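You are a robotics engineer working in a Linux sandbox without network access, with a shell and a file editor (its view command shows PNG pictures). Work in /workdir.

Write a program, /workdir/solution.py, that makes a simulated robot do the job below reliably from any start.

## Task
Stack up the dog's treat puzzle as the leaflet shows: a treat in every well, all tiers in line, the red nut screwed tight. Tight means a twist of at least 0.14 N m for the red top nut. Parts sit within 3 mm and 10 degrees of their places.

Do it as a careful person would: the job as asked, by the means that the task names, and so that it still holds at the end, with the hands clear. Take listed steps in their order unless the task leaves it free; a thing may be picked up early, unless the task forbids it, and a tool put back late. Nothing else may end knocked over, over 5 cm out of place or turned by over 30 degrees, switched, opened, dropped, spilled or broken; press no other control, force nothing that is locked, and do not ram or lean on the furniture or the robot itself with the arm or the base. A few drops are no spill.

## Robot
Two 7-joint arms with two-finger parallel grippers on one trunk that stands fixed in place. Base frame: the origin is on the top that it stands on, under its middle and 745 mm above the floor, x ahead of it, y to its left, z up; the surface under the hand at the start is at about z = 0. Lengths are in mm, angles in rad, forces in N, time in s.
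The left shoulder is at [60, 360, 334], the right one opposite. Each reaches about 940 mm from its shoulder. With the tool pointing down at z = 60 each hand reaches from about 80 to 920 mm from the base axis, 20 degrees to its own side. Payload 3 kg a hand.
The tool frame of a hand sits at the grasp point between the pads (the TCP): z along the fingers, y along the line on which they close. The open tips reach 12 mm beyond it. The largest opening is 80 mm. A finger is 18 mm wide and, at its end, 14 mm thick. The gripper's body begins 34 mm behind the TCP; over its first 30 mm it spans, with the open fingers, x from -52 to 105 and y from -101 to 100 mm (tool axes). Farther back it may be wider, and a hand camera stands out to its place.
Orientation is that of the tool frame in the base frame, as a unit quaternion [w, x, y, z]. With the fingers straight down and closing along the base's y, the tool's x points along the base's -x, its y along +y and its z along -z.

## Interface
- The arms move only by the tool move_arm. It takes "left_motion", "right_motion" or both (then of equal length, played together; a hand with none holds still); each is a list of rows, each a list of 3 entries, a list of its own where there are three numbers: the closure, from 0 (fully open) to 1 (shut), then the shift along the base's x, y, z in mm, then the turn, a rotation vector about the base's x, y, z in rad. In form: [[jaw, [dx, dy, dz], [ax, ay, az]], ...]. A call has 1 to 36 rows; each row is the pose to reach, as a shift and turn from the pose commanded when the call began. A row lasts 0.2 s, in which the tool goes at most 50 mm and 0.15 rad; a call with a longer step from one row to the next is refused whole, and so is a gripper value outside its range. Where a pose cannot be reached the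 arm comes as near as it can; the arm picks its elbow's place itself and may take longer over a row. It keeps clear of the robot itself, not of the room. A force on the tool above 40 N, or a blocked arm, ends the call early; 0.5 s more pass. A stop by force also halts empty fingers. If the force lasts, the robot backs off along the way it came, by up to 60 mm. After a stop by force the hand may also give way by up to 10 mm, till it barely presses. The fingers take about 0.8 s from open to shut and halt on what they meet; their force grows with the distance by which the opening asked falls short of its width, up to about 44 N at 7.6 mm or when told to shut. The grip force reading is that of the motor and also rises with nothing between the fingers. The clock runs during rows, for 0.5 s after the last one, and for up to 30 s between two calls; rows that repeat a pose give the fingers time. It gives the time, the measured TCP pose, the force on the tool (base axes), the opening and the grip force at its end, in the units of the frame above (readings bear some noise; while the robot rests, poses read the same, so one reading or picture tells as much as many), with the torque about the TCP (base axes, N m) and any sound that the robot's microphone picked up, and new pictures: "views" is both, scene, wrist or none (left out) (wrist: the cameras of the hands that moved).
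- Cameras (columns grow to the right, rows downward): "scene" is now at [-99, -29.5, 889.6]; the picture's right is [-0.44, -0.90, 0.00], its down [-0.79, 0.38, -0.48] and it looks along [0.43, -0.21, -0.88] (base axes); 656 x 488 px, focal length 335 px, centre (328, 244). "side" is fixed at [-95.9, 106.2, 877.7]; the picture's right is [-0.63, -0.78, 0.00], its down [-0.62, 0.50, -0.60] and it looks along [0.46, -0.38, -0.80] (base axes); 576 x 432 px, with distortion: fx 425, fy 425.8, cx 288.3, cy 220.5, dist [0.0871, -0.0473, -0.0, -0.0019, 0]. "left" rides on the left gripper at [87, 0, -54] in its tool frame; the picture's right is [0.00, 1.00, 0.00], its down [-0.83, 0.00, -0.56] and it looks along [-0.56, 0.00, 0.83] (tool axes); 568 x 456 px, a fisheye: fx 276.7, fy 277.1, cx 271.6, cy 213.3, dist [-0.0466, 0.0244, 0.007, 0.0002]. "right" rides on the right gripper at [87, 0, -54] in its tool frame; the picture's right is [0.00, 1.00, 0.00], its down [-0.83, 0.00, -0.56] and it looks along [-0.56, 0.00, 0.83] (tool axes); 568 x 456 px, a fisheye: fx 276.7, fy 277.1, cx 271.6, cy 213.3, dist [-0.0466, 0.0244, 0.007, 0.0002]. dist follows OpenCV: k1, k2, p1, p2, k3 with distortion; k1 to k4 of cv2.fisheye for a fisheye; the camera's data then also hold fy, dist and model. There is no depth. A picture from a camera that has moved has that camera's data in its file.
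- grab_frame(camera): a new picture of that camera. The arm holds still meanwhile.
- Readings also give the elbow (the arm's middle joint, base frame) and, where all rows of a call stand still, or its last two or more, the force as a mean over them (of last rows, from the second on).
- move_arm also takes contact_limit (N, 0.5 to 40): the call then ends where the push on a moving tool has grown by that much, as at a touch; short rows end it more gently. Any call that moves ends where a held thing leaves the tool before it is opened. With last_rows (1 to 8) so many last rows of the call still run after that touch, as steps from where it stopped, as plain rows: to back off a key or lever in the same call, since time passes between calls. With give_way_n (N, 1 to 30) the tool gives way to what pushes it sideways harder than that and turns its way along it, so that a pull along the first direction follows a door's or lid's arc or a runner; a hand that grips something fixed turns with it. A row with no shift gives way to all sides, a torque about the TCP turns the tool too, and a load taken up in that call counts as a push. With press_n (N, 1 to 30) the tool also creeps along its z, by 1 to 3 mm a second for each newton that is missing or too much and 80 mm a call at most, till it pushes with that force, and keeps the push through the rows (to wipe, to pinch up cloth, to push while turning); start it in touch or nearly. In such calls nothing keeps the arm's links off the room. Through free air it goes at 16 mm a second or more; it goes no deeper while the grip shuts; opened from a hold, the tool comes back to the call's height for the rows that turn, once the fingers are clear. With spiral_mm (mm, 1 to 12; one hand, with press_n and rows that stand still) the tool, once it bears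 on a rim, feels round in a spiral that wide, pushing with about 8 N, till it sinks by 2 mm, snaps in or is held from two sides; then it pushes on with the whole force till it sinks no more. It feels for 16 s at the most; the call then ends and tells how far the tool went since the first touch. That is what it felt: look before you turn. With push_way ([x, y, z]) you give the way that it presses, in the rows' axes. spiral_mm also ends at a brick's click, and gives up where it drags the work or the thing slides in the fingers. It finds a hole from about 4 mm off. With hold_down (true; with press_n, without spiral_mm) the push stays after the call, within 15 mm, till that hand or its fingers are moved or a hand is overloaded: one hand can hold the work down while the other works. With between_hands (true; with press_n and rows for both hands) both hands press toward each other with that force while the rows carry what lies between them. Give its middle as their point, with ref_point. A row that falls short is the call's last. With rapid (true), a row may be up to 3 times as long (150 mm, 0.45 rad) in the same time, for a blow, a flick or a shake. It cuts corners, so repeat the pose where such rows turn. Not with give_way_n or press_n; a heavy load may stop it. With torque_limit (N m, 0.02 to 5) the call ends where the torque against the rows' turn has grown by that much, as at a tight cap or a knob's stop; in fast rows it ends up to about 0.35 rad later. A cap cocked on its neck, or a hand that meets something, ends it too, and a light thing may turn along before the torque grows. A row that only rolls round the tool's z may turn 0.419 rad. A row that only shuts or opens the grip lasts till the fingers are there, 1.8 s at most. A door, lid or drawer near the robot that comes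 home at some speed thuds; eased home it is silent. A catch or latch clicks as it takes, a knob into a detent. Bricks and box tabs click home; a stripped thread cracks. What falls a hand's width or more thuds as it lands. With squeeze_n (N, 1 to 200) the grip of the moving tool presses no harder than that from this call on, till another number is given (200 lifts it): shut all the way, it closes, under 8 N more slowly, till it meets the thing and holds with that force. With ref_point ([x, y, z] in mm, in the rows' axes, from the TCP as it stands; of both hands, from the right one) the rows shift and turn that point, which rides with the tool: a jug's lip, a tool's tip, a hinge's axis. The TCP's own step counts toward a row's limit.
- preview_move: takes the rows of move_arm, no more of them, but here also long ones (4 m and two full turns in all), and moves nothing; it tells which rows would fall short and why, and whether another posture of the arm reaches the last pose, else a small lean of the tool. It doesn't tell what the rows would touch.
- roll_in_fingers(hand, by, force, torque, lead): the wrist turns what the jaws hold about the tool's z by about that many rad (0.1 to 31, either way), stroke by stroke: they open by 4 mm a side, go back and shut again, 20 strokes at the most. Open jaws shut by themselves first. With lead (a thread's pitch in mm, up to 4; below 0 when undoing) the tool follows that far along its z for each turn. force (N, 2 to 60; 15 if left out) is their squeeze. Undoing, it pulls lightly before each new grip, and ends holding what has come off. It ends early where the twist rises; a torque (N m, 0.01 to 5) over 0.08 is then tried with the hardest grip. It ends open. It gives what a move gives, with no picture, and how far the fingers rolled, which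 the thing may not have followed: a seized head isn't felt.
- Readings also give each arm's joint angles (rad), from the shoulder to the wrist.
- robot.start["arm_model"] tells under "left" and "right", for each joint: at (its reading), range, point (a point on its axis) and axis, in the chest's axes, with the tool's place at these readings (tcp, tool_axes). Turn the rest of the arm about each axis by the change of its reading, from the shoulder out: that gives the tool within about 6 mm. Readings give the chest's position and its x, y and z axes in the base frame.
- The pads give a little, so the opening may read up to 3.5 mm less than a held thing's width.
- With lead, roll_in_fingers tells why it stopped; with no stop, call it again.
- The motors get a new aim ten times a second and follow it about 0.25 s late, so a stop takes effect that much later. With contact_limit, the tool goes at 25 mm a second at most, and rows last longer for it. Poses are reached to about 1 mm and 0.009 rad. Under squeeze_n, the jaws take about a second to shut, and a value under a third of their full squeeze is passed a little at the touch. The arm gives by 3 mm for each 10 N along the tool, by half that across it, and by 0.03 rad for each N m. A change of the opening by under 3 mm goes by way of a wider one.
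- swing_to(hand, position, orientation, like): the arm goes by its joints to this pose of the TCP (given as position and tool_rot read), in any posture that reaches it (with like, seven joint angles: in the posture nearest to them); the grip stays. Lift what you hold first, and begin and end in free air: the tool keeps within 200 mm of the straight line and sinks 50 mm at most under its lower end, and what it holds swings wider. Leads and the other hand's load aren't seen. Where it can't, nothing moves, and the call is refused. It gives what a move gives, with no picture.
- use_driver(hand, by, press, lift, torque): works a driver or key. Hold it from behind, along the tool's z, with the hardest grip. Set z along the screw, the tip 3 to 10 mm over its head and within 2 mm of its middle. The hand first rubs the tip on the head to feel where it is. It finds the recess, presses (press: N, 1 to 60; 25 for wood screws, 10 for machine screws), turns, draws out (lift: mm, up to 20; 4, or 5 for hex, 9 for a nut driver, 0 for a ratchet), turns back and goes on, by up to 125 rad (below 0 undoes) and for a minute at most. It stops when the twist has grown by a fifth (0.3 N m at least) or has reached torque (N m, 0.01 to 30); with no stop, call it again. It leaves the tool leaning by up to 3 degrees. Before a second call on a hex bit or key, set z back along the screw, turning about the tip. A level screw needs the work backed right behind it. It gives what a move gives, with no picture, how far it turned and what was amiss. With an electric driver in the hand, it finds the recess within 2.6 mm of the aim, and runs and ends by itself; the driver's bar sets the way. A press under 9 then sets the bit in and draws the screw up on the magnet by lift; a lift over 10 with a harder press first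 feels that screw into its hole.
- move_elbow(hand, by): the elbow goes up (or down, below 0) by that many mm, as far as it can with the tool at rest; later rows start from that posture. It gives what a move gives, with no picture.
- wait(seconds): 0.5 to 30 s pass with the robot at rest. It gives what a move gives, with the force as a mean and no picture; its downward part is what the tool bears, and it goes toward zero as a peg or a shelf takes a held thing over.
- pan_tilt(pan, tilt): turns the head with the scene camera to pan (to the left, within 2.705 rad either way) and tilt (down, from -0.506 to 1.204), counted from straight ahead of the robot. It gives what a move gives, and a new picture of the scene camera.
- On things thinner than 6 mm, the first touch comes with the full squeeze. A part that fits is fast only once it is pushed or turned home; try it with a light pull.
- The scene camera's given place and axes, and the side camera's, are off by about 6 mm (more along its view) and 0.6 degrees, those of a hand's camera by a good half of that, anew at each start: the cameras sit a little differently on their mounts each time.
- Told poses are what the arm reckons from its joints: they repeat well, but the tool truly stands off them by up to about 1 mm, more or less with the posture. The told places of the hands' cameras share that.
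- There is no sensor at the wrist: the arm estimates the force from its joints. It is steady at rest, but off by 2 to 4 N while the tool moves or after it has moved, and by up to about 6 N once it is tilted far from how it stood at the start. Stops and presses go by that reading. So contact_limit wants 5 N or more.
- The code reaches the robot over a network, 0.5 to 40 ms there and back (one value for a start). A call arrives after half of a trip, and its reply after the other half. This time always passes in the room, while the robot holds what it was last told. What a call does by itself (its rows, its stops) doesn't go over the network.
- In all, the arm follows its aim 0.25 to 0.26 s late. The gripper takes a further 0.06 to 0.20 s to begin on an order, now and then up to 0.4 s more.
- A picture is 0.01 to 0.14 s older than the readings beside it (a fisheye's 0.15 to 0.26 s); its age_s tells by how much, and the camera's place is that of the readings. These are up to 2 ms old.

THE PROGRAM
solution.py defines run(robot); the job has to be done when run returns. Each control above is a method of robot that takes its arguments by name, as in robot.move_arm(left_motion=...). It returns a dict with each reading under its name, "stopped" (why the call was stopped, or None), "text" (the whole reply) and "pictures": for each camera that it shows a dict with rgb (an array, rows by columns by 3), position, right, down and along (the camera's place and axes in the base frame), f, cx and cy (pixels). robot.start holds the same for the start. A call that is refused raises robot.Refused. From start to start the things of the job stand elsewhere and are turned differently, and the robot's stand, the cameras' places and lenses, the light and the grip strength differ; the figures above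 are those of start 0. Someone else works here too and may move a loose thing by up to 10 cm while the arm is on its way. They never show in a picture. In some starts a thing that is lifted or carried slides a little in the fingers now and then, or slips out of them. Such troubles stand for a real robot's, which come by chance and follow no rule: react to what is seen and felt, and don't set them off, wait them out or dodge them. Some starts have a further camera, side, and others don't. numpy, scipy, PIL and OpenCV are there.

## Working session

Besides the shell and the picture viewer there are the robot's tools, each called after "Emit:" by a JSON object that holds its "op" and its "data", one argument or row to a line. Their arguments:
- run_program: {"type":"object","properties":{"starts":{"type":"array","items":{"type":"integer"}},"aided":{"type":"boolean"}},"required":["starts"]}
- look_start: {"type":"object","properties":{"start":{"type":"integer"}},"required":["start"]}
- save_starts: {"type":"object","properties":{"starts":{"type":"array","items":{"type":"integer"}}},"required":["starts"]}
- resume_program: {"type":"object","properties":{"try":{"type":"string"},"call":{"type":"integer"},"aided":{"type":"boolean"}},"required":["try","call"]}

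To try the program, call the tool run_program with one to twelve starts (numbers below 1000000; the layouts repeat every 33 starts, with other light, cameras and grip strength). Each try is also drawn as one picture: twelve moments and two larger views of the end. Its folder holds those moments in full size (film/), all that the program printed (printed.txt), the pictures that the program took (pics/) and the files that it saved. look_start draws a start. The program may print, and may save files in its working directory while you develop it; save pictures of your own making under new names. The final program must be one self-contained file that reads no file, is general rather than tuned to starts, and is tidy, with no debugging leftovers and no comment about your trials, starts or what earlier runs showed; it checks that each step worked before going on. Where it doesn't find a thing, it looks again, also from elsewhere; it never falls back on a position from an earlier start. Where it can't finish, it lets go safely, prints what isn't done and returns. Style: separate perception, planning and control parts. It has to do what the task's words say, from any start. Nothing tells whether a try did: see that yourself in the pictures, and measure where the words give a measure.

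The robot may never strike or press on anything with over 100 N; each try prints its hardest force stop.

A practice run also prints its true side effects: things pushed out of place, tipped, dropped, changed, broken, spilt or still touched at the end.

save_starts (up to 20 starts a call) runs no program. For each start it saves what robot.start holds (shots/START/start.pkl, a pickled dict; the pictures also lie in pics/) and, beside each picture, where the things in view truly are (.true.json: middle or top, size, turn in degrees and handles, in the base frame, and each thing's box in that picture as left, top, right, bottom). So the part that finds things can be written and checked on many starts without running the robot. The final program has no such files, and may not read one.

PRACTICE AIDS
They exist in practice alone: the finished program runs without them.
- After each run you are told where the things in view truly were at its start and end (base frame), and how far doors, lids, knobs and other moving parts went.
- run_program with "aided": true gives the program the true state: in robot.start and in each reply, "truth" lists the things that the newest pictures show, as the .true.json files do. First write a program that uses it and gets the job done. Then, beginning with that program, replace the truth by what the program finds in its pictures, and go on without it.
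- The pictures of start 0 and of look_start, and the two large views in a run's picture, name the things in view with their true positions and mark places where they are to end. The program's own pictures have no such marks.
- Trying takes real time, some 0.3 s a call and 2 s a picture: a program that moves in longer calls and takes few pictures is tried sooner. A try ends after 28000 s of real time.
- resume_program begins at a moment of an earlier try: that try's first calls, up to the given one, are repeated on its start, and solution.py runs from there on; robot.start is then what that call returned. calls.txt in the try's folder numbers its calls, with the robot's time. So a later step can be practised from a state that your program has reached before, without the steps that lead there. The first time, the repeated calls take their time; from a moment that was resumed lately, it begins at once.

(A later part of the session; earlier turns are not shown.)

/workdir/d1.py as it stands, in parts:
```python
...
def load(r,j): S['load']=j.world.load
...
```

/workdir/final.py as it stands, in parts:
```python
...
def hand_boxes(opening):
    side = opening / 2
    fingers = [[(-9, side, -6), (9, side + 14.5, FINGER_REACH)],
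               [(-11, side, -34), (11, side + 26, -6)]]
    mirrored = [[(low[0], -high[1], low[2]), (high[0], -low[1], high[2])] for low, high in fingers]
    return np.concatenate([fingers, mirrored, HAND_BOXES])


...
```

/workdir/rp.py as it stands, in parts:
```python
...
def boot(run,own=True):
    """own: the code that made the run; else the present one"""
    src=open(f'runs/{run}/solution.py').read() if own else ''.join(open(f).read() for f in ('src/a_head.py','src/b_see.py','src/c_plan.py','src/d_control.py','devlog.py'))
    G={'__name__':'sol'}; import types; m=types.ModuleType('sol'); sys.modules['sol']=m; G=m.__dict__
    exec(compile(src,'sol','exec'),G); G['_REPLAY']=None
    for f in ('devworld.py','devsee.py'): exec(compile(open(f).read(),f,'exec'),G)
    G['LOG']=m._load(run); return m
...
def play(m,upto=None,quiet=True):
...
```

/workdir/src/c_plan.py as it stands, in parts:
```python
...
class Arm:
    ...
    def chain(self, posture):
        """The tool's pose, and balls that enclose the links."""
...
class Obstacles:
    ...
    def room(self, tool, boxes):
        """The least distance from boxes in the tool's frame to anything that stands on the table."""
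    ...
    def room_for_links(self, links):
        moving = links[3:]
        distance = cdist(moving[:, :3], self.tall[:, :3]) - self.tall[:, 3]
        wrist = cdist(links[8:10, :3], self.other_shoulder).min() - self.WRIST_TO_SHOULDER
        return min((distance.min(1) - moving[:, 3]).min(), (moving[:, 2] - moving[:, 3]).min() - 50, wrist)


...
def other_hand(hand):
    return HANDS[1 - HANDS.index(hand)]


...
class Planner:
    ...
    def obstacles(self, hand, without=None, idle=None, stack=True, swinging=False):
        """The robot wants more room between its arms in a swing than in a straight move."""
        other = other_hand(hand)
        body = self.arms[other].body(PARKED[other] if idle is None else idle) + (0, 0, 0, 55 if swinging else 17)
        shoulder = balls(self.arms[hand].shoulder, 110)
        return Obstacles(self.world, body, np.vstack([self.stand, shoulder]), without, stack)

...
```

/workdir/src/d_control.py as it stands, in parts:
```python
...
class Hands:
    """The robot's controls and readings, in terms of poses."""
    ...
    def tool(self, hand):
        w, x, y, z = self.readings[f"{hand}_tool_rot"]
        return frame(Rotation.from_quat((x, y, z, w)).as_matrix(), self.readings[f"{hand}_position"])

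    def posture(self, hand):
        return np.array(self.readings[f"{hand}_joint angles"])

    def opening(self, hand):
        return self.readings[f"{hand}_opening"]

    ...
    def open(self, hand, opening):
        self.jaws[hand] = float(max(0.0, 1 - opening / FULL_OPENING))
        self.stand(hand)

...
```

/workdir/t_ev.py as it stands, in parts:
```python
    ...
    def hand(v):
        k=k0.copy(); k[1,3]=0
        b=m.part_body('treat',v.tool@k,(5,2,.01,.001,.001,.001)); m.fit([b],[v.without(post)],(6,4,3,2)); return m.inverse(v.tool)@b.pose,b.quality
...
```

Emit:
{"op": "run_program", "data": {
  "starts": [62,56,57,58,59,60,61,63,65,54,55,50],
  "aided": true
}}

```text
start 62: the program ran to its end; ended at 831 s after 420 calls; force stops 0; side effects: none; picture: runs/028_start62/film.png
truly, at the start (base frame, mm): teal puzzle tier middle [545.0, -438.0, 21.0], turned -135.0 degrees; orange puzzle tier middle [248.0, -141.0, 21.0], turned -135.0 degrees; purple puzzle tier middle [197.0, -37.0, 21.0], turned -109.0 degrees; yellow puzzle cover middle [481.0, -375.0, 17.0], turned -135.0 degrees; round dog treat middle [277.0, -490.0, 8.0], turned -54.0 degrees; round dog treat middle [434.0, -600.0, 18.0], turned -91.0 degrees; round dog treat middle [222.0, -481.0, 8.0], turned 160.0 degrees; round dog treat middle [235.0, -445.0, 12.0], turned 138.0 degrees; round dog treat middle [301.0, -194.0, 18.0], turned 65.0 degrees; round dog treat middle [565.0, -542.0, 8.0], turned -43.0 degrees; round dog treat middle [11.0, -180.0, 18.0], turned 90.0 degrees; round dog treat middle [434.0, -250.0, 18.0], turned -131.0 degrees; red top nut middle [494.0, -271.0, 21.0], turned 69.0 degrees; puzzle leaflet middle [572.0, -145.0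, 133.0], turned -46.0 degrees; puzzle base middle [286.0, -336.0, 74.0], turned -45.0 degrees; white toy board middle [329.0, -293.0, 5.0], turned -45.0 degrees
truly, at the end (base frame, mm): teal puzzle tier middle [286.0, -336.0, 55.0], turned -46.0 degrees; orange puzzle tier middle [286.0, -336.0, 77.0], turned -45.0 degrees; purple puzzle tier middle [286.0, -336.0, 99.0], turned -45.0 degrees; yellow puzzle cover middle [286.0, -336.0, 117.0], turned 135.0 degrees; round dog treat middle [324.0, -374.0, 99.0], turned -83.0 degrees; round dog treat middle [324.0, -373.0, 78.0], turned -60.0 degrees; round dog treat middle [248.0, -299.0, 99.0], turned 10.0 degrees; round dog treat middle [248.0, -299.0, 56.0], turned 107.0 degrees; round dog treat middle [324.0, -373.0, 34.0], turned 65.0 degrees; round dog treat middle [322.0, -374.0, 56.0], turned -29.0 degrees; round dog treat middle [249.0, -299.0, 77.0], turned 15.0 degrees; round dog treat middle [249.0, -298.0, 34.0], turned 140.0 degrees; red top nut middle [286.0, -336.0, 136.0], turned -95.0 degrees
experiment full
62-79 laid treat (was 93)
88 studied treat [('[366 -230 22]', 90)] true 
165-174 laid treat (was 89)
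325-335 laid treat (was 1)
The puzzle is stacked and its nut is tight.
S13 0.7. r 0.7. 0.0. 1.6. r 0.7. 0.0. 0.7. 0.7. 0.0. 0.7. r 1.6. 0.0. 0.0.
MB 226 real 1747 s; cpu 94 calls 421

start 56: the program ran to its end; ended at 758 s after 362 calls; force stops 0; side effects: none; picture: runs/028_start56/film.png
truly, at the start (base frame, mm): teal puzzle tier middle [611.0, -358.0, 21.0], turned -112.0 degrees; orange puzzle tier middle [283.0, -35.0, 21.0], turned -135.0 degrees; purple puzzle tier middle [219.0, 28.0, 21.0], turned -135.0 degrees; yellow puzzle cover middle [516.0, -269.0, 17.0], turned -135.0 degrees; round dog treat middle [108.0, -224.0, 8.0], turned 169.0 degrees; round dog treat middle [393.0, -127.0, 18.0], turned -53.0 degrees; round dog treat middle [90.0, -93.0, 18.0], turned 22.0 degrees; round dog treat middle [512.0, -146.0, 18.0], turned -108.0 degrees; round dog treat middle [192.0, -264.0, 8.0], turned -129.0 degrees; round dog treat middle [418.0, -33.0, 18.0], turned 156.0 degrees; round dog treat middle [121.0, 45.0, 8.0], turned 6.0 degrees; round dog treat middle [483.0, -209.0, 18.0], turned -83.0 degrees; red top nut middle [289.0, -366.0, 11.0], turned 70.0 degrees; puzzle leaflet middle [594.0, -28.0, 133.0], turned -45.0 degrees; white toy board middle [364.0, -187.0, 5.0], turned -45.0 degrees; puzzle base middle [322.0, -230.0, 74.0], turned -45.0 degrees
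truly, at the end (base frame, mm): teal puzzle tier middle [322.0, -230.0, 55.0], turned 135.0 degrees; orange puzzle tier middle [322.0, -230.0, 77.0], turned -45.0 degrees; purple puzzle tier middle [322.0, -230.0, 99.0], turned -45.0 degrees; yellow puzzle cover middle [322.0, -230.0, 117.0], turned -46.0 degrees; round dog treat middle [284.0, -193.0, 99.0], turned 94.0 degrees; round dog treat middle [284.0, -192.0, 34.0], turned 127.0 degrees; round dog treat middle [285.0, -193.0, 77.0], turned 67.0 degrees; round dog treat middle [359.0, -268.0, 77.0], turned -3.0 degrees; round dog treat middle [361.0, -267.0, 34.0], turned -159.0 degrees; round dog treat middle [359.0, -268.0, 99.0], turned -98.0 degrees; round dog treat middle [284.0, -192.0, 56.0], turned -159.0 degrees; round dog treat middle [359.0, -267.0, 56.0], turned -52.0 degrees; red top nut middle [322.0, -230.0, 136.0], turned 135.0 degrees
experiment full
   !222 swing_to stopped (left hand): the held thing left the tool; the commanded pose is now the measured one
Trying again: the purple tier is not between the fingers
238 studied purple [('[259 -68 21]', 0)] true [([259.0, -67.0, 21.0], 0, -105.0)]
The puzzle is stacked and its nut is tight.
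S13 2.1. 0.7. 0.0. 0.7. 0.7. 0.0. 0.7. 0.7. 0.0. 0.7. 0.7. 0.0. 0.0.
MB 259 real 1654 s; cpu 83 calls 363

start 57: the program ran to its end; ended at 842 s after 401 calls; force stops 0; side effects: none; picture: runs/028_start57/film.png
truly, at the start (base frame, mm): teal puzzle tier middle [680.0, -400.0, 20.0], turned 131.0 degrees; orange puzzle tier middle [318.0, -71.0, 21.0], turned -135.0 degrees; purple puzzle tier middle [104.0, -131.0, 21.0], turned -55.0 degrees; yellow puzzle cover middle [552.0, -304.0, 17.0], turned -135.0 degrees; round dog treat middle [433.0, -64.0, 18.0], turned -31.0 degrees; round dog treat middle [187.0, -284.0, 8.0], turned -154.0 degrees; round dog treat middle [287.0, -378.0, 8.0], turned -136.0 degrees; round dog treat middle [506.0, -153.0, 18.0], turned 83.0 degrees; round dog treat middle [133.0, 6.0, 8.0], turned 156.0 degrees; round dog treat middle [569.0, -459.0, 18.0], turned 99.0 degrees; round dog treat middle [265.0, -18.0, 18.0], turned -11.0 degrees; round dog treat middle [453.0, -166.0, 18.0], turned 75.0 degrees; red top nut middle [348.0, -444.0, 11.0], turned -73.0 degrees; puzzle leaflet middle [629.0, -64.0, 133.0], turned -45.0 degrees; puzzle base middle [357.0, -265.0, 74.0], turned -45.0 degrees; white toy board middle [400.0, -223.0, 5.0], turned -45.0 degrees
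truly, at the end (base frame, mm): teal puzzle tier middle [356.0, -262.0, 55.0], turned -47.0 degrees; orange puzzle tier middle [357.0, -262.0, 77.0], turned -47.0 degrees; purple puzzle tier middle [356.0, -262.0, 99.0], turned -47.0 degrees; yellow puzzle cover middle [356.0, -262.0, 117.0], turned 133.0 degrees; round dog treat middle [320.0, -223.0, 34.0], turned 117.0 degrees; round dog treat middle [320.0, -223.0, 77.0], turned -126.0 degrees; round dog treat middle [391.0, -300.0, 56.0], turned 101.0 degrees; round dog treat middle [321.0, -223.0, 99.0], turned -113.0 degrees; round dog treat middle [393.0, -300.0, 78.0], turned 155.0 degrees; round dog treat middle [393.0, -301.0, 99.0], turned 97.0 degrees; round dog treat middle [394.0, -300.0, 34.0], turned 31.0 degrees; round dog treat middle [320.0, -222.0, 56.0], turned -17.0 degrees; red top nut middle [356.0, -262.0, 136.0], turned 59.0 degrees
experiment full
Trying again: the purple tier did not slide down the post
241-251 laid purple (was 0)
351-362 laid red (was 0)
The puzzle is stacked and its nut is tight.
S13 1.6. 0.7. 1.0. 0.7. 0.7. 1.4. 1.6. 0.7. 0.0. 0.9. 1.2. 0.0. r 0.0.
MB 235 real 1892 s; cpu 90 calls 402

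start 58: the program ran to its end; ended at 804 s after 396 calls; force stops 0; side effects: none; picture: runs/028_start58/film.png
truly, at the start (base frame, mm): teal puzzle tier middle [677.0, -389.0, 21.0], turned -86.0 degrees; orange puzzle tier middle [374.0, -66.0, 21.0], turned -24.0 degrees; purple puzzle tier middle [197.0, 18.0, 20.0], turned 52.0 degrees; yellow puzzle cover middle [552.0, -304.0, 17.0], turned -135.0 degrees; round dog treat middle [159.0, -275.0, 8.0], turned -15.0 degrees; round dog treat middle [360.0, -483.0, 8.0], turned -101.0 degrees; round dog treat middle [315.0, -426.0, 8.0], turned -72.0 degrees; round dog treat middle [577.0, -503.0, 12.0], turned 47.0 degrees; round dog treat middle [525.0, -169.0, 18.0], turned -102.0 degrees; round dog treat middle [545.0, -413.0, 18.0], turned -172.0 degrees; round dog treat middle [288.0, -101.0, 18.0], turned -113.0 degrees; round dog treat middle [413.0, -493.0, 8.0], turned 20.0 degrees; red top nut middle [509.0, -245.0, 21.0], turned 82.0 degrees; puzzle leaflet middle [629.0, -64.0, 133.0], turned -45.0 degrees; puzzle base middle [357.0, -265.0, 74.0], turned -45.0 degrees; white toy board middle [400.0, -223.0, 5.0], turned -45.0 degrees
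truly, at the end (base frame, mm): teal puzzle tier middle [357.0, -265.0, 55.0], turned 135.0 degrees; orange puzzle tier middle [357.0, -265.0, 77.0], turned -45.0 degrees; purple puzzle tier middle [357.0, -265.0, 99.0], turned 135.0 degrees; yellow puzzle cover middle [357.0, -265.0, 117.0], turned -45.0 degrees; round dog treat middle [320.0, -228.0, 99.0], turned 119.0 degrees; round dog treat middle [393.0, -302.0, 77.0], turned -72.0 degrees; round dog treat middle [321.0, -228.0, 78.0], turned 3.0 degrees; round dog treat middle [395.0, -303.0, 99.0], turned 113.0 degrees; round dog treat middle [320.0, -228.0, 34.0], turned 49.0 degrees; round dog treat middle [395.0, -303.0, 56.0], turned 129.0 degrees; round dog treat middle [394.0, -302.0, 34.0], turned 51.0 degrees; round dog treat middle [320.0, -229.0, 56.0], turned 95.0 degrees; red top nut middle [357.0, -265.0, 136.0], turned -174.0 degrees
experiment full
Trying again: the right arm finds no way to its goal
   !221 refused swing_to it found no way there; nothing moved
   !223 refused swing_to it found no way there; nothing moved
258-269 laid treat (was 86)
305-316 laid treat (was 0)
The puzzle is stacked and its nut is tight.
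S13 0.7. 0.7. 1.0. 0.7. 1.6. 1.0. 1.6. 1.6. 1.0. r 1.6. r 0.7. 1.0. 0.0.
MB 237 real 1737 s; cpu 91 calls 397

start 59: the program ran to its end; ended at 826 s after 412 calls; force stops 0; side effects: none; picture: runs/028_start59/film.png
truly, at the start (base frame, mm): teal puzzle tier middle [506.0, -493.0, 21.0], turned -119.0 degrees; orange puzzle tier middle [391.0, -47.0, 21.0], turned 145.0 degrees; purple puzzle tier middle [255.0, -7.0, 21.0], turned -135.0 degrees; yellow puzzle cover middle [558.0, -233.0, 17.0], turned -43.0 degrees; round dog treat middle [128.0, -33.0, 12.0], turned -136.0 degrees; round dog treat middle [281.0, -146.0, 18.0], turned 39.0 degrees; round dog treat middle [150.0, -214.0, 8.0], turned 90.0 degrees; round dog treat middle [549.0, -348.0, 18.0], turned -60.0 degrees; round dog treat middle [77.0, -146.0, 12.0], turned 136.0 degrees; round dog treat middle [691.0, -425.0, 8.0], turned -38.0 degrees; round dog treat middle [168.0, -76.0, 18.0], turned -91.0 degrees; round dog treat middle [393.0, -486.0, 8.0], turned -175.0 degrees; red top nut middle [207.0, 38.0, 18.0], turned -29.0 degrees; puzzle leaflet middle [639.0, -71.0, 133.0], turned -47.0 degrees; puzzle base middle [357.0, -265.0, 74.0], turned -45.0 degrees; white toy board middle [400.0, -223.0, 5.0], turned -45.0 degrees
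truly, at the end (base frame, mm): teal puzzle tier middle [356.0, -265.0, 55.0], turned 135.0 degrees; orange puzzle tier middle [356.0, -264.0, 77.0], turned 135.0 degrees; purple puzzle tier middle [356.0, -264.0, 99.0], turned -44.0 degrees; yellow puzzle cover middle [356.0, -264.0, 117.0], turned -46.0 degrees; round dog treat middle [394.0, -301.0, 99.0], turned 170.0 degrees; round dog treat middle [394.0, -302.0, 34.0], turned -61.0 degrees; round dog treat middle [319.0, -228.0, 56.0], turned 46.0 degrees; round dog treat middle [394.0, -302.0, 56.0], turned -67.0 degrees; round dog treat middle [319.0, -227.0, 99.0], turned -128.0 degrees; round dog treat middle [319.0, -227.0, 77.0], turned 45.0 degrees; round dog treat middle [319.0, -226.0, 34.0], turned 89.0 degrees; round dog treat middle [394.0, -302.0, 78.0], turned -162.0 degrees; red top nut middle [356.0, -264.0, 136.0], turned 120.0 degrees
experiment full
247-258 laid treat (was 89)
293-304 laid treat (was 87)
314 studied treat [('[411 -133 17]', 0)] true 
365-375 laid red (was 24)
The puzzle is stacked and its nut is tight.
S13 0.7. 0.7. 1.0. 0.7. 1.6. 1.0. 0.7. 0.7. 0.0. r 0.7. r 0.7. 0.0. r 0.0.
MB 237 real 1773 s; cpu 93 calls 413

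start 60: the program ran to its end; ended at 929 s after 446 calls; force stops 0; side effects: none; picture: runs/028_start60/film.png
truly, at the start (base frame, mm): teal puzzle tier middle [636.0, -405.0, 21.0], turned -44.0 degrees; orange puzzle tier middle [346.0, 33.0, 21.0], turned -137.0 degrees; purple puzzle tier middle [188.0, 22.0, 18.0], turned -144.0 degrees; yellow puzzle cover middle [493.0, -548.0, 16.0], turned -136.0 degrees; round dog treat middle [558.0, -207.0, 18.0], turned -54.0 degrees; round dog treat middle [284.0, -318.0, 18.0], turned 89.0 degrees; round dog treat middle [257.0, -383.0, 8.0], turned 42.0 degrees; round dog treat middle [636.0, -324.0, 18.0], turned 40.0 degrees; round dog treat middle [344.0, -384.0, 18.0], turned -122.0 degrees; round dog treat middle [424.0, -105.0, 18.0], turned -171.0 degrees; round dog treat middle [120.0, -84.0, 18.0], turned -88.0 degrees; round dog treat middle [527.0, -237.0, 18.0], turned -133.0 degrees; red top nut middle [482.0, -176.0, 21.0], turned 65.0 degrees; puzzle leaflet middle [629.0, -64.0, 133.0], turned -45.0 degrees; white toy board middle [400.0, -223.0, 5.0], turned -45.0 degrees
truly, at the end (base frame, mm): teal puzzle tier middle [352.0, -261.0, 55.0], turned -43.0 degrees; orange puzzle tier middle [352.0, -260.0, 77.0], turned -44.0 degrees; purple puzzle tier middle [352.0, -261.0, 99.0], turned -43.0 degrees; yellow puzzle cover middle [352.0, -260.0, 117.0], turned -44.0 degrees; round dog treat middle [314.0, -225.0, 56.0], turned 112.0 degrees; round dog treat middle [390.0, -296.0, 34.0], turned 31.0 degrees; round dog treat middle [392.0, -297.0, 99.0], turned -76.0 degrees; round dog treat middle [314.0, -223.0, 77.0], turned 115.0 degrees; round dog treat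 middle [313.0, -225.0, 34.0], turned -150.0 degrees; round dog treat middle [389.0, -297.0, 78.0], turned -36.0 degrees; round dog treat middle [312.0, -225.0, 99.0], turned -42.0 degrees; round dog treat middle [391.0, -297.0, 56.0], turned 140.0 degrees; red top nut middle [352.0, -260.0, 136.0], turned -157.0 degrees
experiment full
Trying again: the teal tier is not between the fingers
105 studied teal [('[675 -453 14]', 5)] true [([676.0, -453.0, 17.0], 5, -48.0)]
Trying again: the teal tier did not slide down the post
132-142 laid teal (was 6)
   !313 refused swing_to it found no way there; nothing moved
   !314 refused swing_to it found no way there; nothing moved
   !315 refused swing_to it found no way there; nothing moved
   !317 refused swing_to it found no way there; nothing moved
Trying again: the left arm finds no way to its goal
   !318 refused swing_to it found no way there; nothing moved
   !319 refused swing_to it found no way there; nothing moved
   !320 refused swing_to it found no way there; nothing moved
   !322 refused swing_to it found no way there; nothing moved
Trying again: the left arm finds no way to its goal
   !323 refused swing_to it found no way there; nothing moved
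   !325 refused swing_to it found no way there; nothing moved
   !326 refused swing_to it found no way there; nothing moved
   !327 refused swing_to it found no way there; nothing moved
Trying again: the left arm finds no way to its goal
   !328 refused swing_to it found no way there; nothing moved
   !329 refused swing_to it found no way there; nothing moved
   !330 refused swing_to it found no way there; nothing moved
   !331 refused swing_to it found no way there; nothing moved
Trying again: the left arm finds no way to its goal
389 studied yellow [('[493 -547 13]', 6)] true [([493.0, -548.0, 16.0], 7, -136.0)]
The puzzle is stacked and its nut is tight.
S13 0.7. 0.7. 1.0. 0.9. 1.4. 0.0. 1.1. 1.1. 1.0. 1.5. p 1.7. p 1.0. 0.0.
MB 263 real 2051 s; cpu 122 calls 447

start 61: the program ran to its end; ended at 940 s after 496 calls; force stops 0; side effects: none; picture: runs/028_start61/film.png
truly, at the start (base frame, mm): teal puzzle tier middle [408.0, -522.0, 11.0], turned -55.0 degrees; orange puzzle tier middle [318.0, -71.0, 21.0], turned -135.0 degrees; purple puzzle tier middle [230.0, 11.0, 21.0], turned 38.0 degrees; yellow puzzle cover middle [552.0, -304.0, 17.0], turned -135.0 degrees; round dog treat middle [106.0, -58.0, 12.0], turned 47.0 degrees; round dog treat middle [597.0, -509.0, 8.0], turned 22.0 degrees; round dog treat middle [248.0, -325.0, 8.0], turned -134.0 degrees; round dog treat middle [213.0, -281.0, 8.0], turned 89.0 degrees; round dog treat middle [81.0, -209.0, 8.0], turned 65.0 degrees; round dog treat middle [523.0, -511.0, 18.0], turned -24.0 degrees; round dog treat middle [289.0, -348.0, 8.0], turned 48.0 degrees; round dog treat middle [546.0, -168.0, 18.0], turned -153.0 degrees; red top nut middle [389.0, -158.0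, 21.0], turned 178.0 degrees; puzzle leaflet middle [650.0, -77.0, 133.0], turned -44.0 degrees; white toy board middle [400.0, -223.0, 5.0], turned -45.0 degrees; puzzle base middle [357.0, -265.0, 74.0], turned -45.0 degrees
truly, at the end (base frame, mm): teal puzzle tier middle [357.0, -265.0, 55.0], turned -45.0 degrees; orange puzzle tier middle [357.0, -265.0, 77.0], turned -45.0 degrees; purple puzzle tier middle [357.0, -265.0, 99.0], turned 135.0 degrees; yellow puzzle cover middle [357.0, -265.0, 117.0], turned 135.0 degrees; round dog treat middle [319.0, -228.0, 99.0], turned -155.0 degrees; round dog treat middle [318.0, -229.0, 77.0], turned -70.0 degrees; round dog treat middle [320.0, -228.0, 34.0], turned -159.0 degrees; round dog treat middle [395.0, -303.0, 34.0], turned 46.0 degrees; round dog treat middle [395.0, -302.0, 99.0], turned -22.0 degrees; round dog treat middle [395.0, -303.0, 78.0], turned 108.0 degrees; round dog treat middle [394.0, -302.0, 56.0], turned -109.0 degrees; round dog treat middle [319.0, -227.0, 56.0], turned -1.0 degrees; red top nut middle [357.0, -265.0, 136.0], turned 100.0 degrees
experiment full
129 studied treat [('[288 -349 8]', 0)] true 
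141-152 laid treat (was 0)
   !225 move_arm stopped in row 4 (right hand): the held thing left the tool; the commanded pose is now the measured one
Trying again: the treat is not between the fingers
240 studied treat [('[521 -511 18]', 0)] true 
363-374 laid treat (was 86)
384 studied treat [('[467 -188 22]', 90)] true 
394-404 laid treat (was 89)
414 studied treat [('[310 -112 17]', 0)] true 
The puzzle is stacked and its nut is tight.
S13 p 0.7. 0.7. 0.0. p r 0.7. 0.7. 0.0. 0.7. 1.6. 0.0. 0.7. p p p r r 1.6. 1.0. 0.0.
MB 236 real 1968 s; cpu 117 calls 497

start 63: the program ran to its end; ended at 729 s after 344 calls; force stops 0; side effects: none; picture: runs/028_start63/film.png
truly, at the start (base frame, mm): teal puzzle tier middle [529.0, -488.0, 21.0], turned -119.0 degrees; orange puzzle tier middle [318.0, -71.0, 21.0], turned -135.0 degrees; purple puzzle tier middle [217.0, 41.0, 20.0], turned 146.0 degrees; yellow puzzle cover middle [541.0, -242.0, 17.0], turned 103.0 degrees; round dog treat middle [224.0, -146.0, 18.0], turned -21.0 degrees; round dog treat middle [230.0, -204.0, 18.0], turned 54.0 degrees; round dog treat middle [245.0, -365.0, 8.0], turned -120.0 degrees; round dog treat middle [432.0, -429.0, 18.0], turned -173.0 degrees; round dog treat middle [383.0, -102.0, 18.0], turned 172.0 degrees; round dog treat middle [200.0, -293.0, 8.0], turned -178.0 degrees; round dog treat middle [188.0, -48.0, 18.0], turned 71.0 degrees; round dog treat middle [412.0, -483.0, 8.0], turned -51.0 degrees; red top nut middle [407.0, -160.0, 21.0], turned -5.0 degrees; puzzle leaflet middle [640.0, -72.0, 133.0], turned -47.0 degrees; puzzle base middle [357.0, -265.0, 74.0], turned -45.0 degrees; white toy board middle [400.0, -223.0, 5.0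], turned -45.0 degrees
truly, at the end (base frame, mm): teal puzzle tier middle [357.0, -265.0, 55.0], turned 135.0 degrees; orange puzzle tier middle [357.0, -265.0, 77.0], turned -45.0 degrees; purple puzzle tier middle [357.0, -265.0, 99.0], turned 135.0 degrees; yellow puzzle cover middle [357.0, -265.0, 117.0], turned 135.0 degrees; round dog treat middle [319.0, -227.0, 34.0], turned 158.0 degrees; round dog treat middle [394.0, -303.0, 34.0], turned -126.0 degrees; round dog treat middle [319.0, -228.0, 99.0], turned -120.0 degrees; round dog treat middle [394.0, -303.0, 78.0], turned -128.0 degrees; round dog treat middle [394.0, -303.0, 56.0], turned -128.0 degrees; round dog treat middle [320.0, -228.0, 77.0], turned -164.0 degrees; round dog treat middle [319.0, -227.0, 56.0], turned -124.0 degrees; round dog treat middle [394.0, -302.0, 99.0], turned -81.0 degrees; red top nut middle [357.0, -265.0, 136.0], turned -64.0 degrees
experiment full
The puzzle is stacked and its nut is tight.
S13 0.7. 0.7. 0.0. 0.7. 0.7. 1.0. 1.6. 0.7. 1.0. 0.7. 0.7. 1.0. 0.0.
MB 236 real 1625 s; cpu 65 calls 345

start 65: the program ran to its end; ended at 969 s after 477 calls; force stops 0; side effects: none; picture: runs/028_start65/film.png
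truly, at the start (base frame, mm): teal puzzle tier middle [661.0, -385.0, 21.0], turned 122.0 degrees; orange puzzle tier middle [212.0, -339.0, 16.0], turned -136.0 degrees; purple puzzle tier middle [203.0, -80.0, 21.0], turned 29.0 degrees; yellow puzzle cover middle [552.0, -304.0, 17.0], turned -135.0 degrees; round dog treat middle [456.0, -153.0, 18.0], turned 112.0 degrees; round dog treat middle [466.0, -548.0, 8.0], turned 149.0 degrees; round dog treat middle [478.0, -194.0, 18.0], turned -52.0 degrees; round dog treat middle [540.0, -533.0, 13.0], turned -90.0 degrees; round dog treat middle [141.0, -224.0, 8.0], turned -28.0 degrees; round dog treat middle [621.0, -491.0, 8.0], turned 165.0 degrees; round dog treat middle [359.0, -16.0, 18.0], turned -151.0 degrees; round dog treat middle [403.0, -472.0, 12.0], turned -39.0 degrees; red top nut middle [424.0, -67.0, 21.0], turned 103.0 degrees; puzzle leaflet middle [629.0, -64.0, 133.0], turned -45.0 degrees; white toy board middle [400.0, -223.0, 5.0], turned -45.0 degrees; puzzle base middle [357.0, -265.0, 74.0], turned -45.0 degrees
truly, at the end (base frame, mm): teal puzzle tier middle [363.0, -267.0, 55.0], turned 135.0 degrees; orange puzzle tier middle [363.0, -267.0, 77.0], turned -46.0 degrees; purple puzzle tier middle [363.0, -267.0, 99.0], turned 134.0 degrees; yellow puzzle cover middle [363.0, -267.0, 117.0], turned -45.0 degrees; round dog treat middle [326.0, -230.0, 56.0], turned -68.0 degrees; round dog treat middle [325.0, -231.0, 77.0], turned -152.0 degrees; round dog treat middle [400.0, -304.0, 56.0], turned -142.0 degrees; round dog treat middle [399.0, -306.0, 99.0], turned -31.0 degrees; round dog treat middle [400.0, -306.0, 78.0], turned -134.0 degrees; round dog treat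 middle [401.0, -305.0, 34.0], turned -179.0 degrees; round dog treat middle [326.0, -229.0, 34.0], turned -105.0 degrees; round dog treat middle [327.0, -230.0, 99.0], turned 7.0 degrees; red top nut middle [364.0, -267.0, 136.0], turned -153.0 degrees
experiment full
   !43 move_arm stopped in row 4 (right hand): the held thing left the tool; the commanded pose is now the measured one
Trying again: the treat is not between the fingers
58 studied treat [('[620 -490 8]', 0)] true 
Trying again: the orange tier did not slide down the post
205-215 laid orange (was 4)
323 studied treat [('[540 -534 13]', 35)] true 
   !335 swing_to stopped (right hand): the held thing left the tool; the commanded pose is now the measured one
Trying again: the treat is not between the fingers
350 studied treat [('[542 -385 18]', 0)] true 
382-393 laid treat (was 89)
The puzzle is stacked and its nut is tight.
S13 0.7. p 0.7. 1.0. 0.7. 0.7. 1.0. 0.7. 1.6. 0.0. p r 1.6. r 0.7. 0.0. 0.0.
MB 237 real 2015 s; cpu 90 calls 478

start 54: the program ran to its end; ended at 780 s after 401 calls; force stops 0; side effects: none; picture: runs/028_start54/film.png
truly, at the start (base frame, mm): teal puzzle tier middle [651.0, -440.0, 19.0], turned -76.0 degrees; orange puzzle tier middle [293.0, -102.0, 21.0], turned 44.0 degrees; purple puzzle tier middle [278.0, -15.0, 21.0], turned -134.0 degrees; yellow puzzle cover middle [509.0, -525.0, 17.0], turned 74.0 degrees; round dog treat middle [401.0, -423.0, 18.0], turned 30.0 degrees; round dog treat middle [309.0, -344.0, 18.0], turned 4.0 degrees; round dog treat middle [149.0, -243.0, 8.0], turned -124.0 degrees; round dog treat middle [368.0, -126.0, 18.0], turned -128.0 degrees; round dog treat middle [455.0, -73.0, 18.0], turned 15.0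 degrees; round dog treat middle [265.0, -387.0, 8.0], turned 117.0 degrees; round dog treat middle [204.0, 34.0, 12.0], turned -137.0 degrees; round dog treat middle [449.0, -234.0, 18.0], turned 35.0 degrees; red top nut middle [545.0, -171.0, 21.0], turned -174.0 degrees; puzzle leaflet middle [629.0, -64.0, 133.0], turned -45.0 degrees; white toy board middle [400.0, -223.0, 5.0], turned -45.0 degrees; puzzle base middle [357.0, -265.0, 74.0], turned -45.0 degrees
truly, at the end (base frame, mm): teal puzzle tier middle [357.0, -265.0, 55.0], turned 135.0 degrees; orange puzzle tier middle [357.0, -266.0, 77.0], turned 135.0 degrees; purple puzzle tier middle [357.0, -265.0, 99.0], turned -45.0 degrees; yellow puzzle cover middle [357.0, -265.0, 117.0], turned -45.0 degrees; round dog treat middle [395.0, -302.0, 78.0], turned 60.0 degrees; round dog treat middle [320.0, -227.0, 34.0], turned -25.0 degrees; round dog treat middle [319.0, -228.0, 77.0], turned -106.0 degrees; round dog treat middle [395.0, -303.0, 56.0], turned 50.0 degrees; round dog treat middle [320.0, -227.0, 56.0], turned -118.0 degrees; round dog treat middle [394.0, -302.0, 99.0], turned 12.0 degrees; round dog treat middle [321.0, -227.0, 99.0], turned 52.0 degrees; round dog treat middle [393.0, -302.0, 34.0], turned 1.0 degrees; red top nut middle [357.0, -265.0, 136.0], turned -61.0 degrees
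experiment full
123 studied treat [('[394 -44 18]', 0)] true 
   !264 refused swing_to it found no way there; nothing moved
   !265 refused swing_to it found no way there; nothing moved
   !266 refused swing_to it found no way there; nothing moved
   !267 refused swing_to it found no way there; nothing moved
Trying again: the left arm finds no way to its goal
   !268 refused swing_to it found no way there; nothing moved
   !269 refused swing_to it found no way there; nothing moved
   !270 refused swing_to it found no way there; nothing moved
   !271 refused swing_to it found no way there; nothing moved
Trying again: the left arm finds no way to its goal
   !272 refused swing_to it found no way there; nothing moved
   !273 refused swing_to it found no way there; nothing moved
   !274 refused swing_to it found no way there; nothing moved
   !275 refused swing_to it found no way there; nothing moved
Trying again: the left arm finds no way to its goal
   !276 refused swing_to it found no way there; nothing moved
   !277 refused swing_to it found no way there; nothing moved
   !278 refused swing_to it found no way there; nothing moved
   !279 refused swing_to it found no way there; nothing moved
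Trying again: the left arm finds no way to its goal
   !280 refused swing_to it found no way there; nothing moved
   !281 refused swing_to it found no way there; nothing moved
   !283 refused swing_to it found no way there; nothing moved
   !285 refused swing_to it found no way there; nothing moved
Trying again: the left arm finds no way to its goal
   !286 refused swing_to it found no way there; nothing moved
310-321 laid treat (was 33)
The puzzle is stacked and its nut is tight.
S13 0.7. 0.7. 0.0. p 1.6. 0.7. 1.0. 0.7. 0.7. 1.0. 0.7. r 1.6. 1.0. 0.0.
MB 236 real 1674 s; cpu 79 calls 402

start 55: the program ran to its end; ended at 830 s after 446 calls; force stops 0; side effects: none; picture: runs/028_start55/film.png
truly, at the start (base frame, mm): teal puzzle tier middle [604.0, -466.0, 20.0], turned -14.0 degrees; orange puzzle tier middle [96.0, -86.0, 21.0], turned 66.0 degrees; purple puzzle tier middle [265.0, 8.0, 21.0], turned -123.0 degrees; yellow puzzle cover middle [552.0, -304.0, 17.0], turned -135.0 degrees; round dog treat middle [368.0, -117.0, 18.0], turned -94.0 degrees; round dog treat middle [384.0, -419.0, 18.0], turned -129.0 degrees; round dog treat middle [156.0, -215.0, 8.0], turned 85.0 degrees; round dog treat middle [450.0, -554.0, 8.0], turned -79.0 degrees; round dog treat middle [141.0, -264.0, 8.0], turned -61.0 degrees; round dog treat middle [495.0, -247.0, 18.0], turned 13.0 degrees; round dog treat middle [456.0, -124.0, 18.0], turned -176.0 degrees; round dog treat middle [516.0, -205.0, 18.0], turned -165.0 degrees; red top nut middle [324.0, -380.0, 18.0], turned 79.0 degrees; puzzle leaflet middle [631.0, -65.0, 133.0], turned -43.0 degrees; puzzle base middle [357.0, -265.0, 74.0], turned -45.0 degrees; white toy board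 middle [400.0, -223.0, 5.0], turned -45.0 degrees
truly, at the end (base frame, mm): teal puzzle tier middle [357.0, -266.0, 55.0], turned -45.0 degrees; orange puzzle tier middle [357.0, -266.0, 77.0], turned 135.0 degrees; purple puzzle tier middle [357.0, -266.0, 99.0], turned -45.0 degrees; yellow puzzle cover middle [357.0, -266.0, 117.0], turned 135.0 degrees; round dog treat middle [394.0, -303.0, 77.0], turned 37.0 degrees; round dog treat middle [320.0, -226.0, 34.0], turned -70.0 degrees; round dog treat middle [395.0, -302.0, 99.0], turned -4.0 degrees; round dog treat middle [319.0, -227.0, 78.0], turned 24.0 degrees; round dog treat middle [318.0, -228.0, 99.0], turned 76.0 degrees; round dog treat middle [394.0, -302.0, 34.0], turned 179.0 degrees; round dog treat middle [319.0, -229.0, 56.0], turned -11.0 degrees; round dog treat middle [395.0, -303.0, 56.0], turned 16.0 degrees; red top nut middle [357.0, -265.0, 136.0], turned 180.0 degrees
experiment full
123 studied treat [('[393 -60 17]', 0)] true 
   !168 refused swing_to it found no way there; nothing moved
   !170 refused swing_to it found no way there; nothing moved
   !172 refused swing_to it found no way there; nothing moved
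   !174 refused swing_to it found no way there; nothing moved
Trying again: the left arm finds no way to its goal
186-197 laid orange (was 14)
330-341 laid treat (was 0)
398-409 laid red (was 37)
The puzzle is stacked and its nut is tight.
S13 0.7. 1.6. 1.4. p 0.7. 1.6. r 1.0. 0.7. 0.7. 1.0. p 0.7. r 1.6. 1.0. r 0.0.
MB 236 real 1819 s; cpu 92 calls 447

start 50: the program ran to its end; ended at 821 s after 425 calls; force stops 0; side effects: none; picture: runs/028_start50/film.png
truly, at the start (base frame, mm): teal puzzle tier middle [659.0, -455.0, 18.0], turned -41.0 degrees; orange puzzle tier middle [318.0, -71.0, 21.0], turned -135.0 degrees; purple puzzle tier middle [263.0, 24.0, 21.0], turned -121.0 degrees; yellow puzzle cover middle [543.0, -242.0, 17.0], turned -83.0 degrees; round dog treat middle [335.0, -412.0, 8.0], turned -122.0 degrees; round dog treat middle [445.0, -537.0, 8.0], turned 115.0 degrees; round dog treat middle [396.0, -177.0, 18.0], turned 38.0 degrees; round dog treat middle [259.0, -392.0, 8.0], turned -72.0 degrees; round dog treat middle [467.0, -145.0, 18.0], turned 103.0 degrees; round dog treat middle [465.0, -364.0, 18.0], turned -17.0 degrees; round dog treat middle [424.0, -99.0, 18.0], turned 102.0 degrees; round dog treat middle [592.0, -363.0, 18.0], turned -158.0 degrees; red top nut middle [225.0, -303.0, 11.0], turned -63.0 degrees; puzzle leaflet middle [629.0, -64.0, 133.0], turned -45.0 degrees; puzzle base middle [357.0, -265.0, 74.0], turned -45.0 degrees; white toy board middle [400.0, -223.0, 5.0], turned -45.0 degrees
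truly, at the end (base frame, mm): teal puzzle tier middle [357.0, -265.0, 55.0], turned 135.0 degrees; orange puzzle tier middle [357.0, -265.0, 77.0], turned -46.0 degrees; purple puzzle tier middle [357.0, -265.0, 99.0], turned -44.0 degrees; yellow puzzle cover middle [357.0, -265.0, 117.0], turned -45.0 degrees; round dog treat middle [393.0, -303.0, 56.0], turned 180.0 degrees; round dog treat middle [394.0, -302.0, 99.0], turned -170.0 degrees; round dog treat middle [394.0, -302.0, 34.0], turned -82.0 degrees; round dog treat middle [319.0, -228.0, 99.0], turned -86.0 degrees; round dog treat middle [393.0, -302.0, 77.0], turned -122.0 degrees; round dog treat middle [319.0, -227.0, 34.0], turned -2.0 degrees; round dog treat middle [320.0, -226.0, 78.0], turned -79.0 degrees; round dog treat middle [319.0, -228.0, 56.0], turned 115.0 degrees; red top nut middle [357.0, -265.0, 136.0], turned 7.0 degrees
experiment full
   !112 move_arm stopped in row 4 (right hand): the held thing left the tool; the commanded pose is now the measured one
Trying again: the treat is not between the fingers
127 studied treat [('[346 -404 12]', 32)] true 
137-146 laid treat (was 29)
   !350 move_arm stopped in row 4 (left hand): the held thing left the tool; the commanded pose is now the measured one
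Trying again: the yellow cover is not between the fingers
365 studied yellow [('[545 -240 17]', 0)] true [([544.0, -241.0, 17.0], 0, -84.0)]
The puzzle is stacked and its nut is tight.
S13 0.7. 0.7. 1.0. r MEND 1.6. 0.7. 1.0. 0.7. 0.7. 1.0. p 0.7. 0.7. 1.0. 0.0.
MB 243 real 1724 s; cpu 84 calls 426
```

```bash
cd /workdir; cp -r src src_028; cat > z.py <<'E'
from rp import *
import sys
for run in sys.argv[1:]:
    m=boot(run,own=True); P=print
    f=lambda v,k=0:'['+' '.join(f'{x:.{k}f}' for x in v)+']'
    S=m.Hands.swing; n=[0]
    def swing(s,hand,tool,posture,S=S,m=m):
        q=s.posture(hand); T=s.tool(hand)
        try: return S(s,hand,tool,posture)
        except s.robot.Refused:
            n[0]+=1
            if n[0]<=9:
                pl=m.JOB.planner; arm=pl.arms[hand]; o=pl.obstacles(hand,idle=s.posture(m.other_hand(hand))); bx=m.hand_boxes(s.opening(hand))
                P(run,len(m.R.log)-1,hand[0],f(T[:3,3]),f(q,1),f'{o.room(T,bx):.0f},{o.room_for_links(arm.chain(q)[1]):.0f}','>',f(tool[:3,3]),f(tool[:3,2],1),f(posture,1),f'{o.room(tool,bx):.0f},{o.room_for_links(arm.chain(posture)[1]):.0f}','load' if m.JOB.world.load else '')
            raise
    m.Hands.swing=swing
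    play(m)
E
python3 z.py 028_start54 028_start55 > p0.txt 2>&1 & python3 z.py 028_start60 028_start58 > p1.txt 2>&1; wait; cat p0.txt p1.txt
```

```text
028_start54 264 l [359 -380 143] [1.0 1.2 0.3 0.6 0.0 1.4 1.4] 32,42 > [395 -301 170] [0.2 -0.2 -1.0] [1.1 0.7 0.0 1.6 -0.2 0.6 -2.7] 35,42 load
028_start54 265 l [359 -380 143] [1.0 1.2 0.3 0.6 0.0 1.4 1.4] 32,42 > [465 -301 170] [0.2 -0.2 -1.0] [1.0 0.8 0.1 1.4 -0.2 0.7 -2.8] 35,42 load
028_start54 266 l [359 -380 143] [1.0 1.2 0.3 0.6 0.0 1.4 1.4] 32,42 > [395 -231 170] [0.2 -0.2 -1.0] [1.0 0.5 0.0 1.9 -0.2 0.5 -2.7] 29,42 load
028_start54 267 l [359 -380 143] [1.0 1.2 0.3 0.6 0.0 1.4 1.4] 32,42 > [395 -371 170] [0.2 -0.2 -1.0] [1.2 0.9 -0.0 1.2 -0.1 0.8 -2.7] 35,28 load
028_start54 268 l [359 -380 143] [1.0 1.2 0.3 0.6 0.0 1.4 1.4] 32,42 > [394 -302 170] [0.2 -0.1 -1.0] [1.2 0.7 -0.1 1.6 -0.2 0.7 -2.4] 35,42 load
028_start54 269 l [359 -380 143] [1.0 1.2 0.3 0.6 0.0 1.4 1.4] 32,42 > [464 -302 170] [0.2 -0.1 -1.0] [1.0 0.8 0.0 1.4 -0.2 0.7 -2.5] 35,42 load
028_start54 270 l [359 -380 143] [1.0 1.2 0.3 0.6 0.0 1.4 1.4] 32,42 > [394 -232 170] [0.2 -0.1 -1.0] [1.1 0.5 -0.0 1.9 -0.2 0.6 -2.4] 28,42 load
028_start54 271 l [359 -380 143] [1.0 1.2 0.3 0.6 0.0 1.4 1.4] 32,42 > [394 -372 170] [0.2 -0.1 -1.0] [1.2 0.9 -0.1 1.2 -0.1 0.9 -2.4] 35,18 load
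028_start54 272 l [359 -380 143] [1.0 1.2 0.3 0.6 0.0 1.4 1.4] 32,42 > [394 -302 170] [0.2 -0.1 -1.0] [1.2 0.7 -0.0 1.5 -0.3 0.8 -2.1] 35,42 load
028_start55 168 l [322 -158 164] [1.0 0.3 0.1 2.1 -0.0 0.7 -2.0] 35,42 > [49 -140 113] [0.3 0.1 -1.0] [0.5 0.7 1.1 2.2 -1.1 1.1 -2.7] 23,9 
028_start55 170 l [321 -87 164] [0.9 0.2 0.1 2.3 -0.0 0.6 -2.1] 35,42 > [49 -140 113] [0.3 0.1 -1.0] [0.5 0.7 1.1 2.2 -1.1 1.1 -2.7] 23,9 
028_start55 172 l [370 -38 163] [0.8 0.1 0.1 2.4 -0.0 0.6 -2.2] 35,42 > [49 -140 113] [0.3 0.1 -1.0] [0.5 0.7 1.1 2.2 -1.1 1.1 -2.7] 23,9 
028_start55 174 l [441 -38 163] [0.8 0.3 -0.0 2.2 0.0 0.7 -2.3] 20,42 > [49 -140 113] [0.3 0.1 -1.0] [0.5 0.7 1.1 2.2 -1.1 1.1 -2.7] 23,9 
028_start60 313 l [350 -375 142] [0.9 1.2 0.7 0.8 -0.4 1.3 1.5] 32,42 > [459 -293 171] [0.2 -0.2 -1.0] [1.0 0.7 0.1 1.5 -0.2 0.7 -2.7] 35,42 load
028_start60 314 l [350 -375 142] [0.9 1.2 0.7 0.8 -0.4 1.3 1.5] 32,42 > [439 -244 171] [0.2 -0.2 -1.0] [1.0 0.6 0.1 1.8 -0.2 0.6 -2.7] 35,42 load
028_start60 315 l [350 -375 142] [0.9 1.2 0.7 0.8 -0.4 1.3 1.5] 32,42 > [389 -363 171] [0.2 -0.2 -1.0] [1.2 0.8 -0.0 1.3 -0.1 0.8 -2.6] 35,35 load
028_start60 317 l [352 -375 223] [0.9 1.2 0.7 0.6 -0.3 1.5 1.5] 35,42 > [459 -293 222] [0.2 -0.2 -1.0] [1.0 0.7 0.1 1.5 -0.2 0.8 -2.8] 35,42 load
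028_start60 318 l [352 -375 223] [0.9 1.2 0.7 0.6 -0.3 1.5 1.5] 35,42 > [459 -294 171] [0.2 -0.1 -1.0] [1.0 0.7 0.1 1.4 -0.3 0.7 -2.4] 35,42 load
028_start60 319 l [352 -375 223] [0.9 1.2 0.7 0.6 -0.3 1.5 1.5] 35,42 > [438 -244 171] [0.2 -0.1 -1.0] [1.0 0.6 0.0 1.7 -0.3 0.6 -2.4] 35,42 load
028_start60 320 l [352 -375 223] [0.9 1.2 0.7 0.6 -0.3 1.5 1.5] 35,42 > [438 -343 171] [0.2 -0.1 -1.0] [1.1 0.9 -0.0 1.2 -0.2 0.8 -2.4] 35,42 load
028_start60 322 l [400 -326 223] [0.7 1.0 0.7 1.0 -0.4 1.4 1.5] 35,42 > [389 -294 171] [0.2 -0.1 -1.0] [1.1 0.6 -0.0 1.6 -0.2 0.7 -2.3] 35,42 load
028_start60 323 l [400 -326 223] [0.7 1.0 0.7 1.0 -0.4 1.4 1.5] 35,42 > [389 -294 171] [0.3 -0.1 -1.0] [1.2 0.7 -0.0 1.6 -0.3 0.8 -2.0] 35,42 load
028_start58 221 r [321 -201 210] [0.7 -0.6 -0.2 3.0 -0.1 0.8 -3.3] 35,42 > [153 -142 189] [0.2 -0.2 -1.0] [2.4 -1.5 -1.2 3.0 -1.2 1.8 -1.8] 35,26 
028_start58 223 r [320 -271 210] [0.8 -0.8 -0.6 3.0 -0.6 0.9 -3.2] 35,29 > [153 -142 189] [0.2 -0.2 -1.0] [2.4 -1.5 -1.2 3.0 -1.2 1.8 -1.8] 35,26 
```

```bash
cd /workdir; cat > z2.py <<'E'
import pickle,glob,numpy as np
np.set_printoptions(precision=2,suppress=True,linewidth=200)
ok=[];no=[]
for d in sorted(glob.glob('runs/02[0-9]*')):
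    try: L=pickle.load(open(d+'/log.pkl','rb'))
    except Exception: continue
    st=dict(L[0][2])
    for i,(n,k,o) in enumerate(L[1:],1):
        if n=='swing_to':
            h=k['hand']; q=np.array(st[h+'_joint angles']); e=(d[5:],i,h[0],q,np.array(k['like']),np.array(st[h+'_position']),np.array(k['position']))
            (no if isinstance(o,tuple) else ok).append(e)
            if not isinstance(o,tuple): 
                dev=np.abs(np.array(o[h+'_joint angles'])-k['like']).max()
                if dev>.5 and not o['stopped']: print('dev',e[:3],e[4],np.array(o[h+'_joint angles']))
        if isinstance(o,dict): st.update(o)
print(len(ok),len(no))
D=np.array([np.abs(e[4]-e[3]) for e in ok]); print('max ok',D.max(0),np.sort(D[:,6])[-30:])
print(np.array(sorted(np.abs(e[4]-e[3])[6] for e in no)))
for e in ok:
    if e[0] in('028_start54','028_start60') and (283<e[1]<292 and e[0][-1]=='4' or 315<e[1]<336 and e[0][-1]=='0'): print(*e)
E
python3 z2.py | cut -c1-330 | tail -32
```

```text
dev ('024_start25', 8, 'r') [-0.2   0.02  0.68  2.3  -0.04  1.42 -0.02] [ 0.41  0.02  0.07  2.3  -0.03  1.42 -0.03]
dev ('028_start56', 5, 'r') [-0.23  0.01  0.84  2.32  0.04  1.41  0.06] [0.58 0.   0.03 2.32 0.05 1.41 0.06]
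dev ('028_start60', 142, 'r') [-0.42 -0.01  0.72  2.43  0.01  0.72 -2.07] [ 0.15 -0.    0.15  2.42  0.01  0.73 -2.06]
2788 85
max ok [3.23 1.87 1.79 2.07 1.81 1.93 5.47] [4.61 4.61 4.61 4.61 4.61 4.61 4.61 4.62 4.62 4.62 4.62 4.64 4.64 4.64 4.65 4.68 4.71 4.73 4.75 4.77 4.77 4.77 4.78 4.79 4.79 4.8  4.83 4.97 5.   5.47]
[0.04 0.17 0.18 0.21 0.3  0.33 0.33 0.37 0.45 0.48 0.58 0.64 0.66 0.66 0.85 0.95 1.17 1.36 1.44 1.76 1.97 1.99 2.02 2.04 2.13 2.33 2.69 3.08 3.1  3.1  3.12 3.15 3.15 3.15 3.2  3.2  3.22 3.25 3.25
 3.25 3.28 3.34 3.36 3.36 3.4  3.48 3.48 3.48 3.51 3.51 3.51 3.57 3.57 3.57 3.58 3.59 3.64 3.8  3.8  3.8  3.8  3.89 3.91 3.91 3.91 3.94 3.94 3.99 4.   4.01 4.04 4.06 4.07 4.09 4.09 4.12 4.12 4.13
 4.15 4.15 4.15 4.17 4.23 4.23 4.26]
028_start54 287 l [0.92 0.98 0.28 0.78 0.02 1.46 1.34] [ 1.08  0.91 -0.07  1.06 -0.08  1.4  -0.51] [ 408.9 -331.3  250.5] [ 445.52 -255.58  170.4 ]
028_start60 332 l [ 0.69  1.01  0.73  0.9  -0.35  1.43  1.47] [ 1.14  0.94  0.02  1.01 -0.17  1.41 -0.6 ] [ 401.7 -326.1  249.9] [ 390.25 -296.5   170.54]
```

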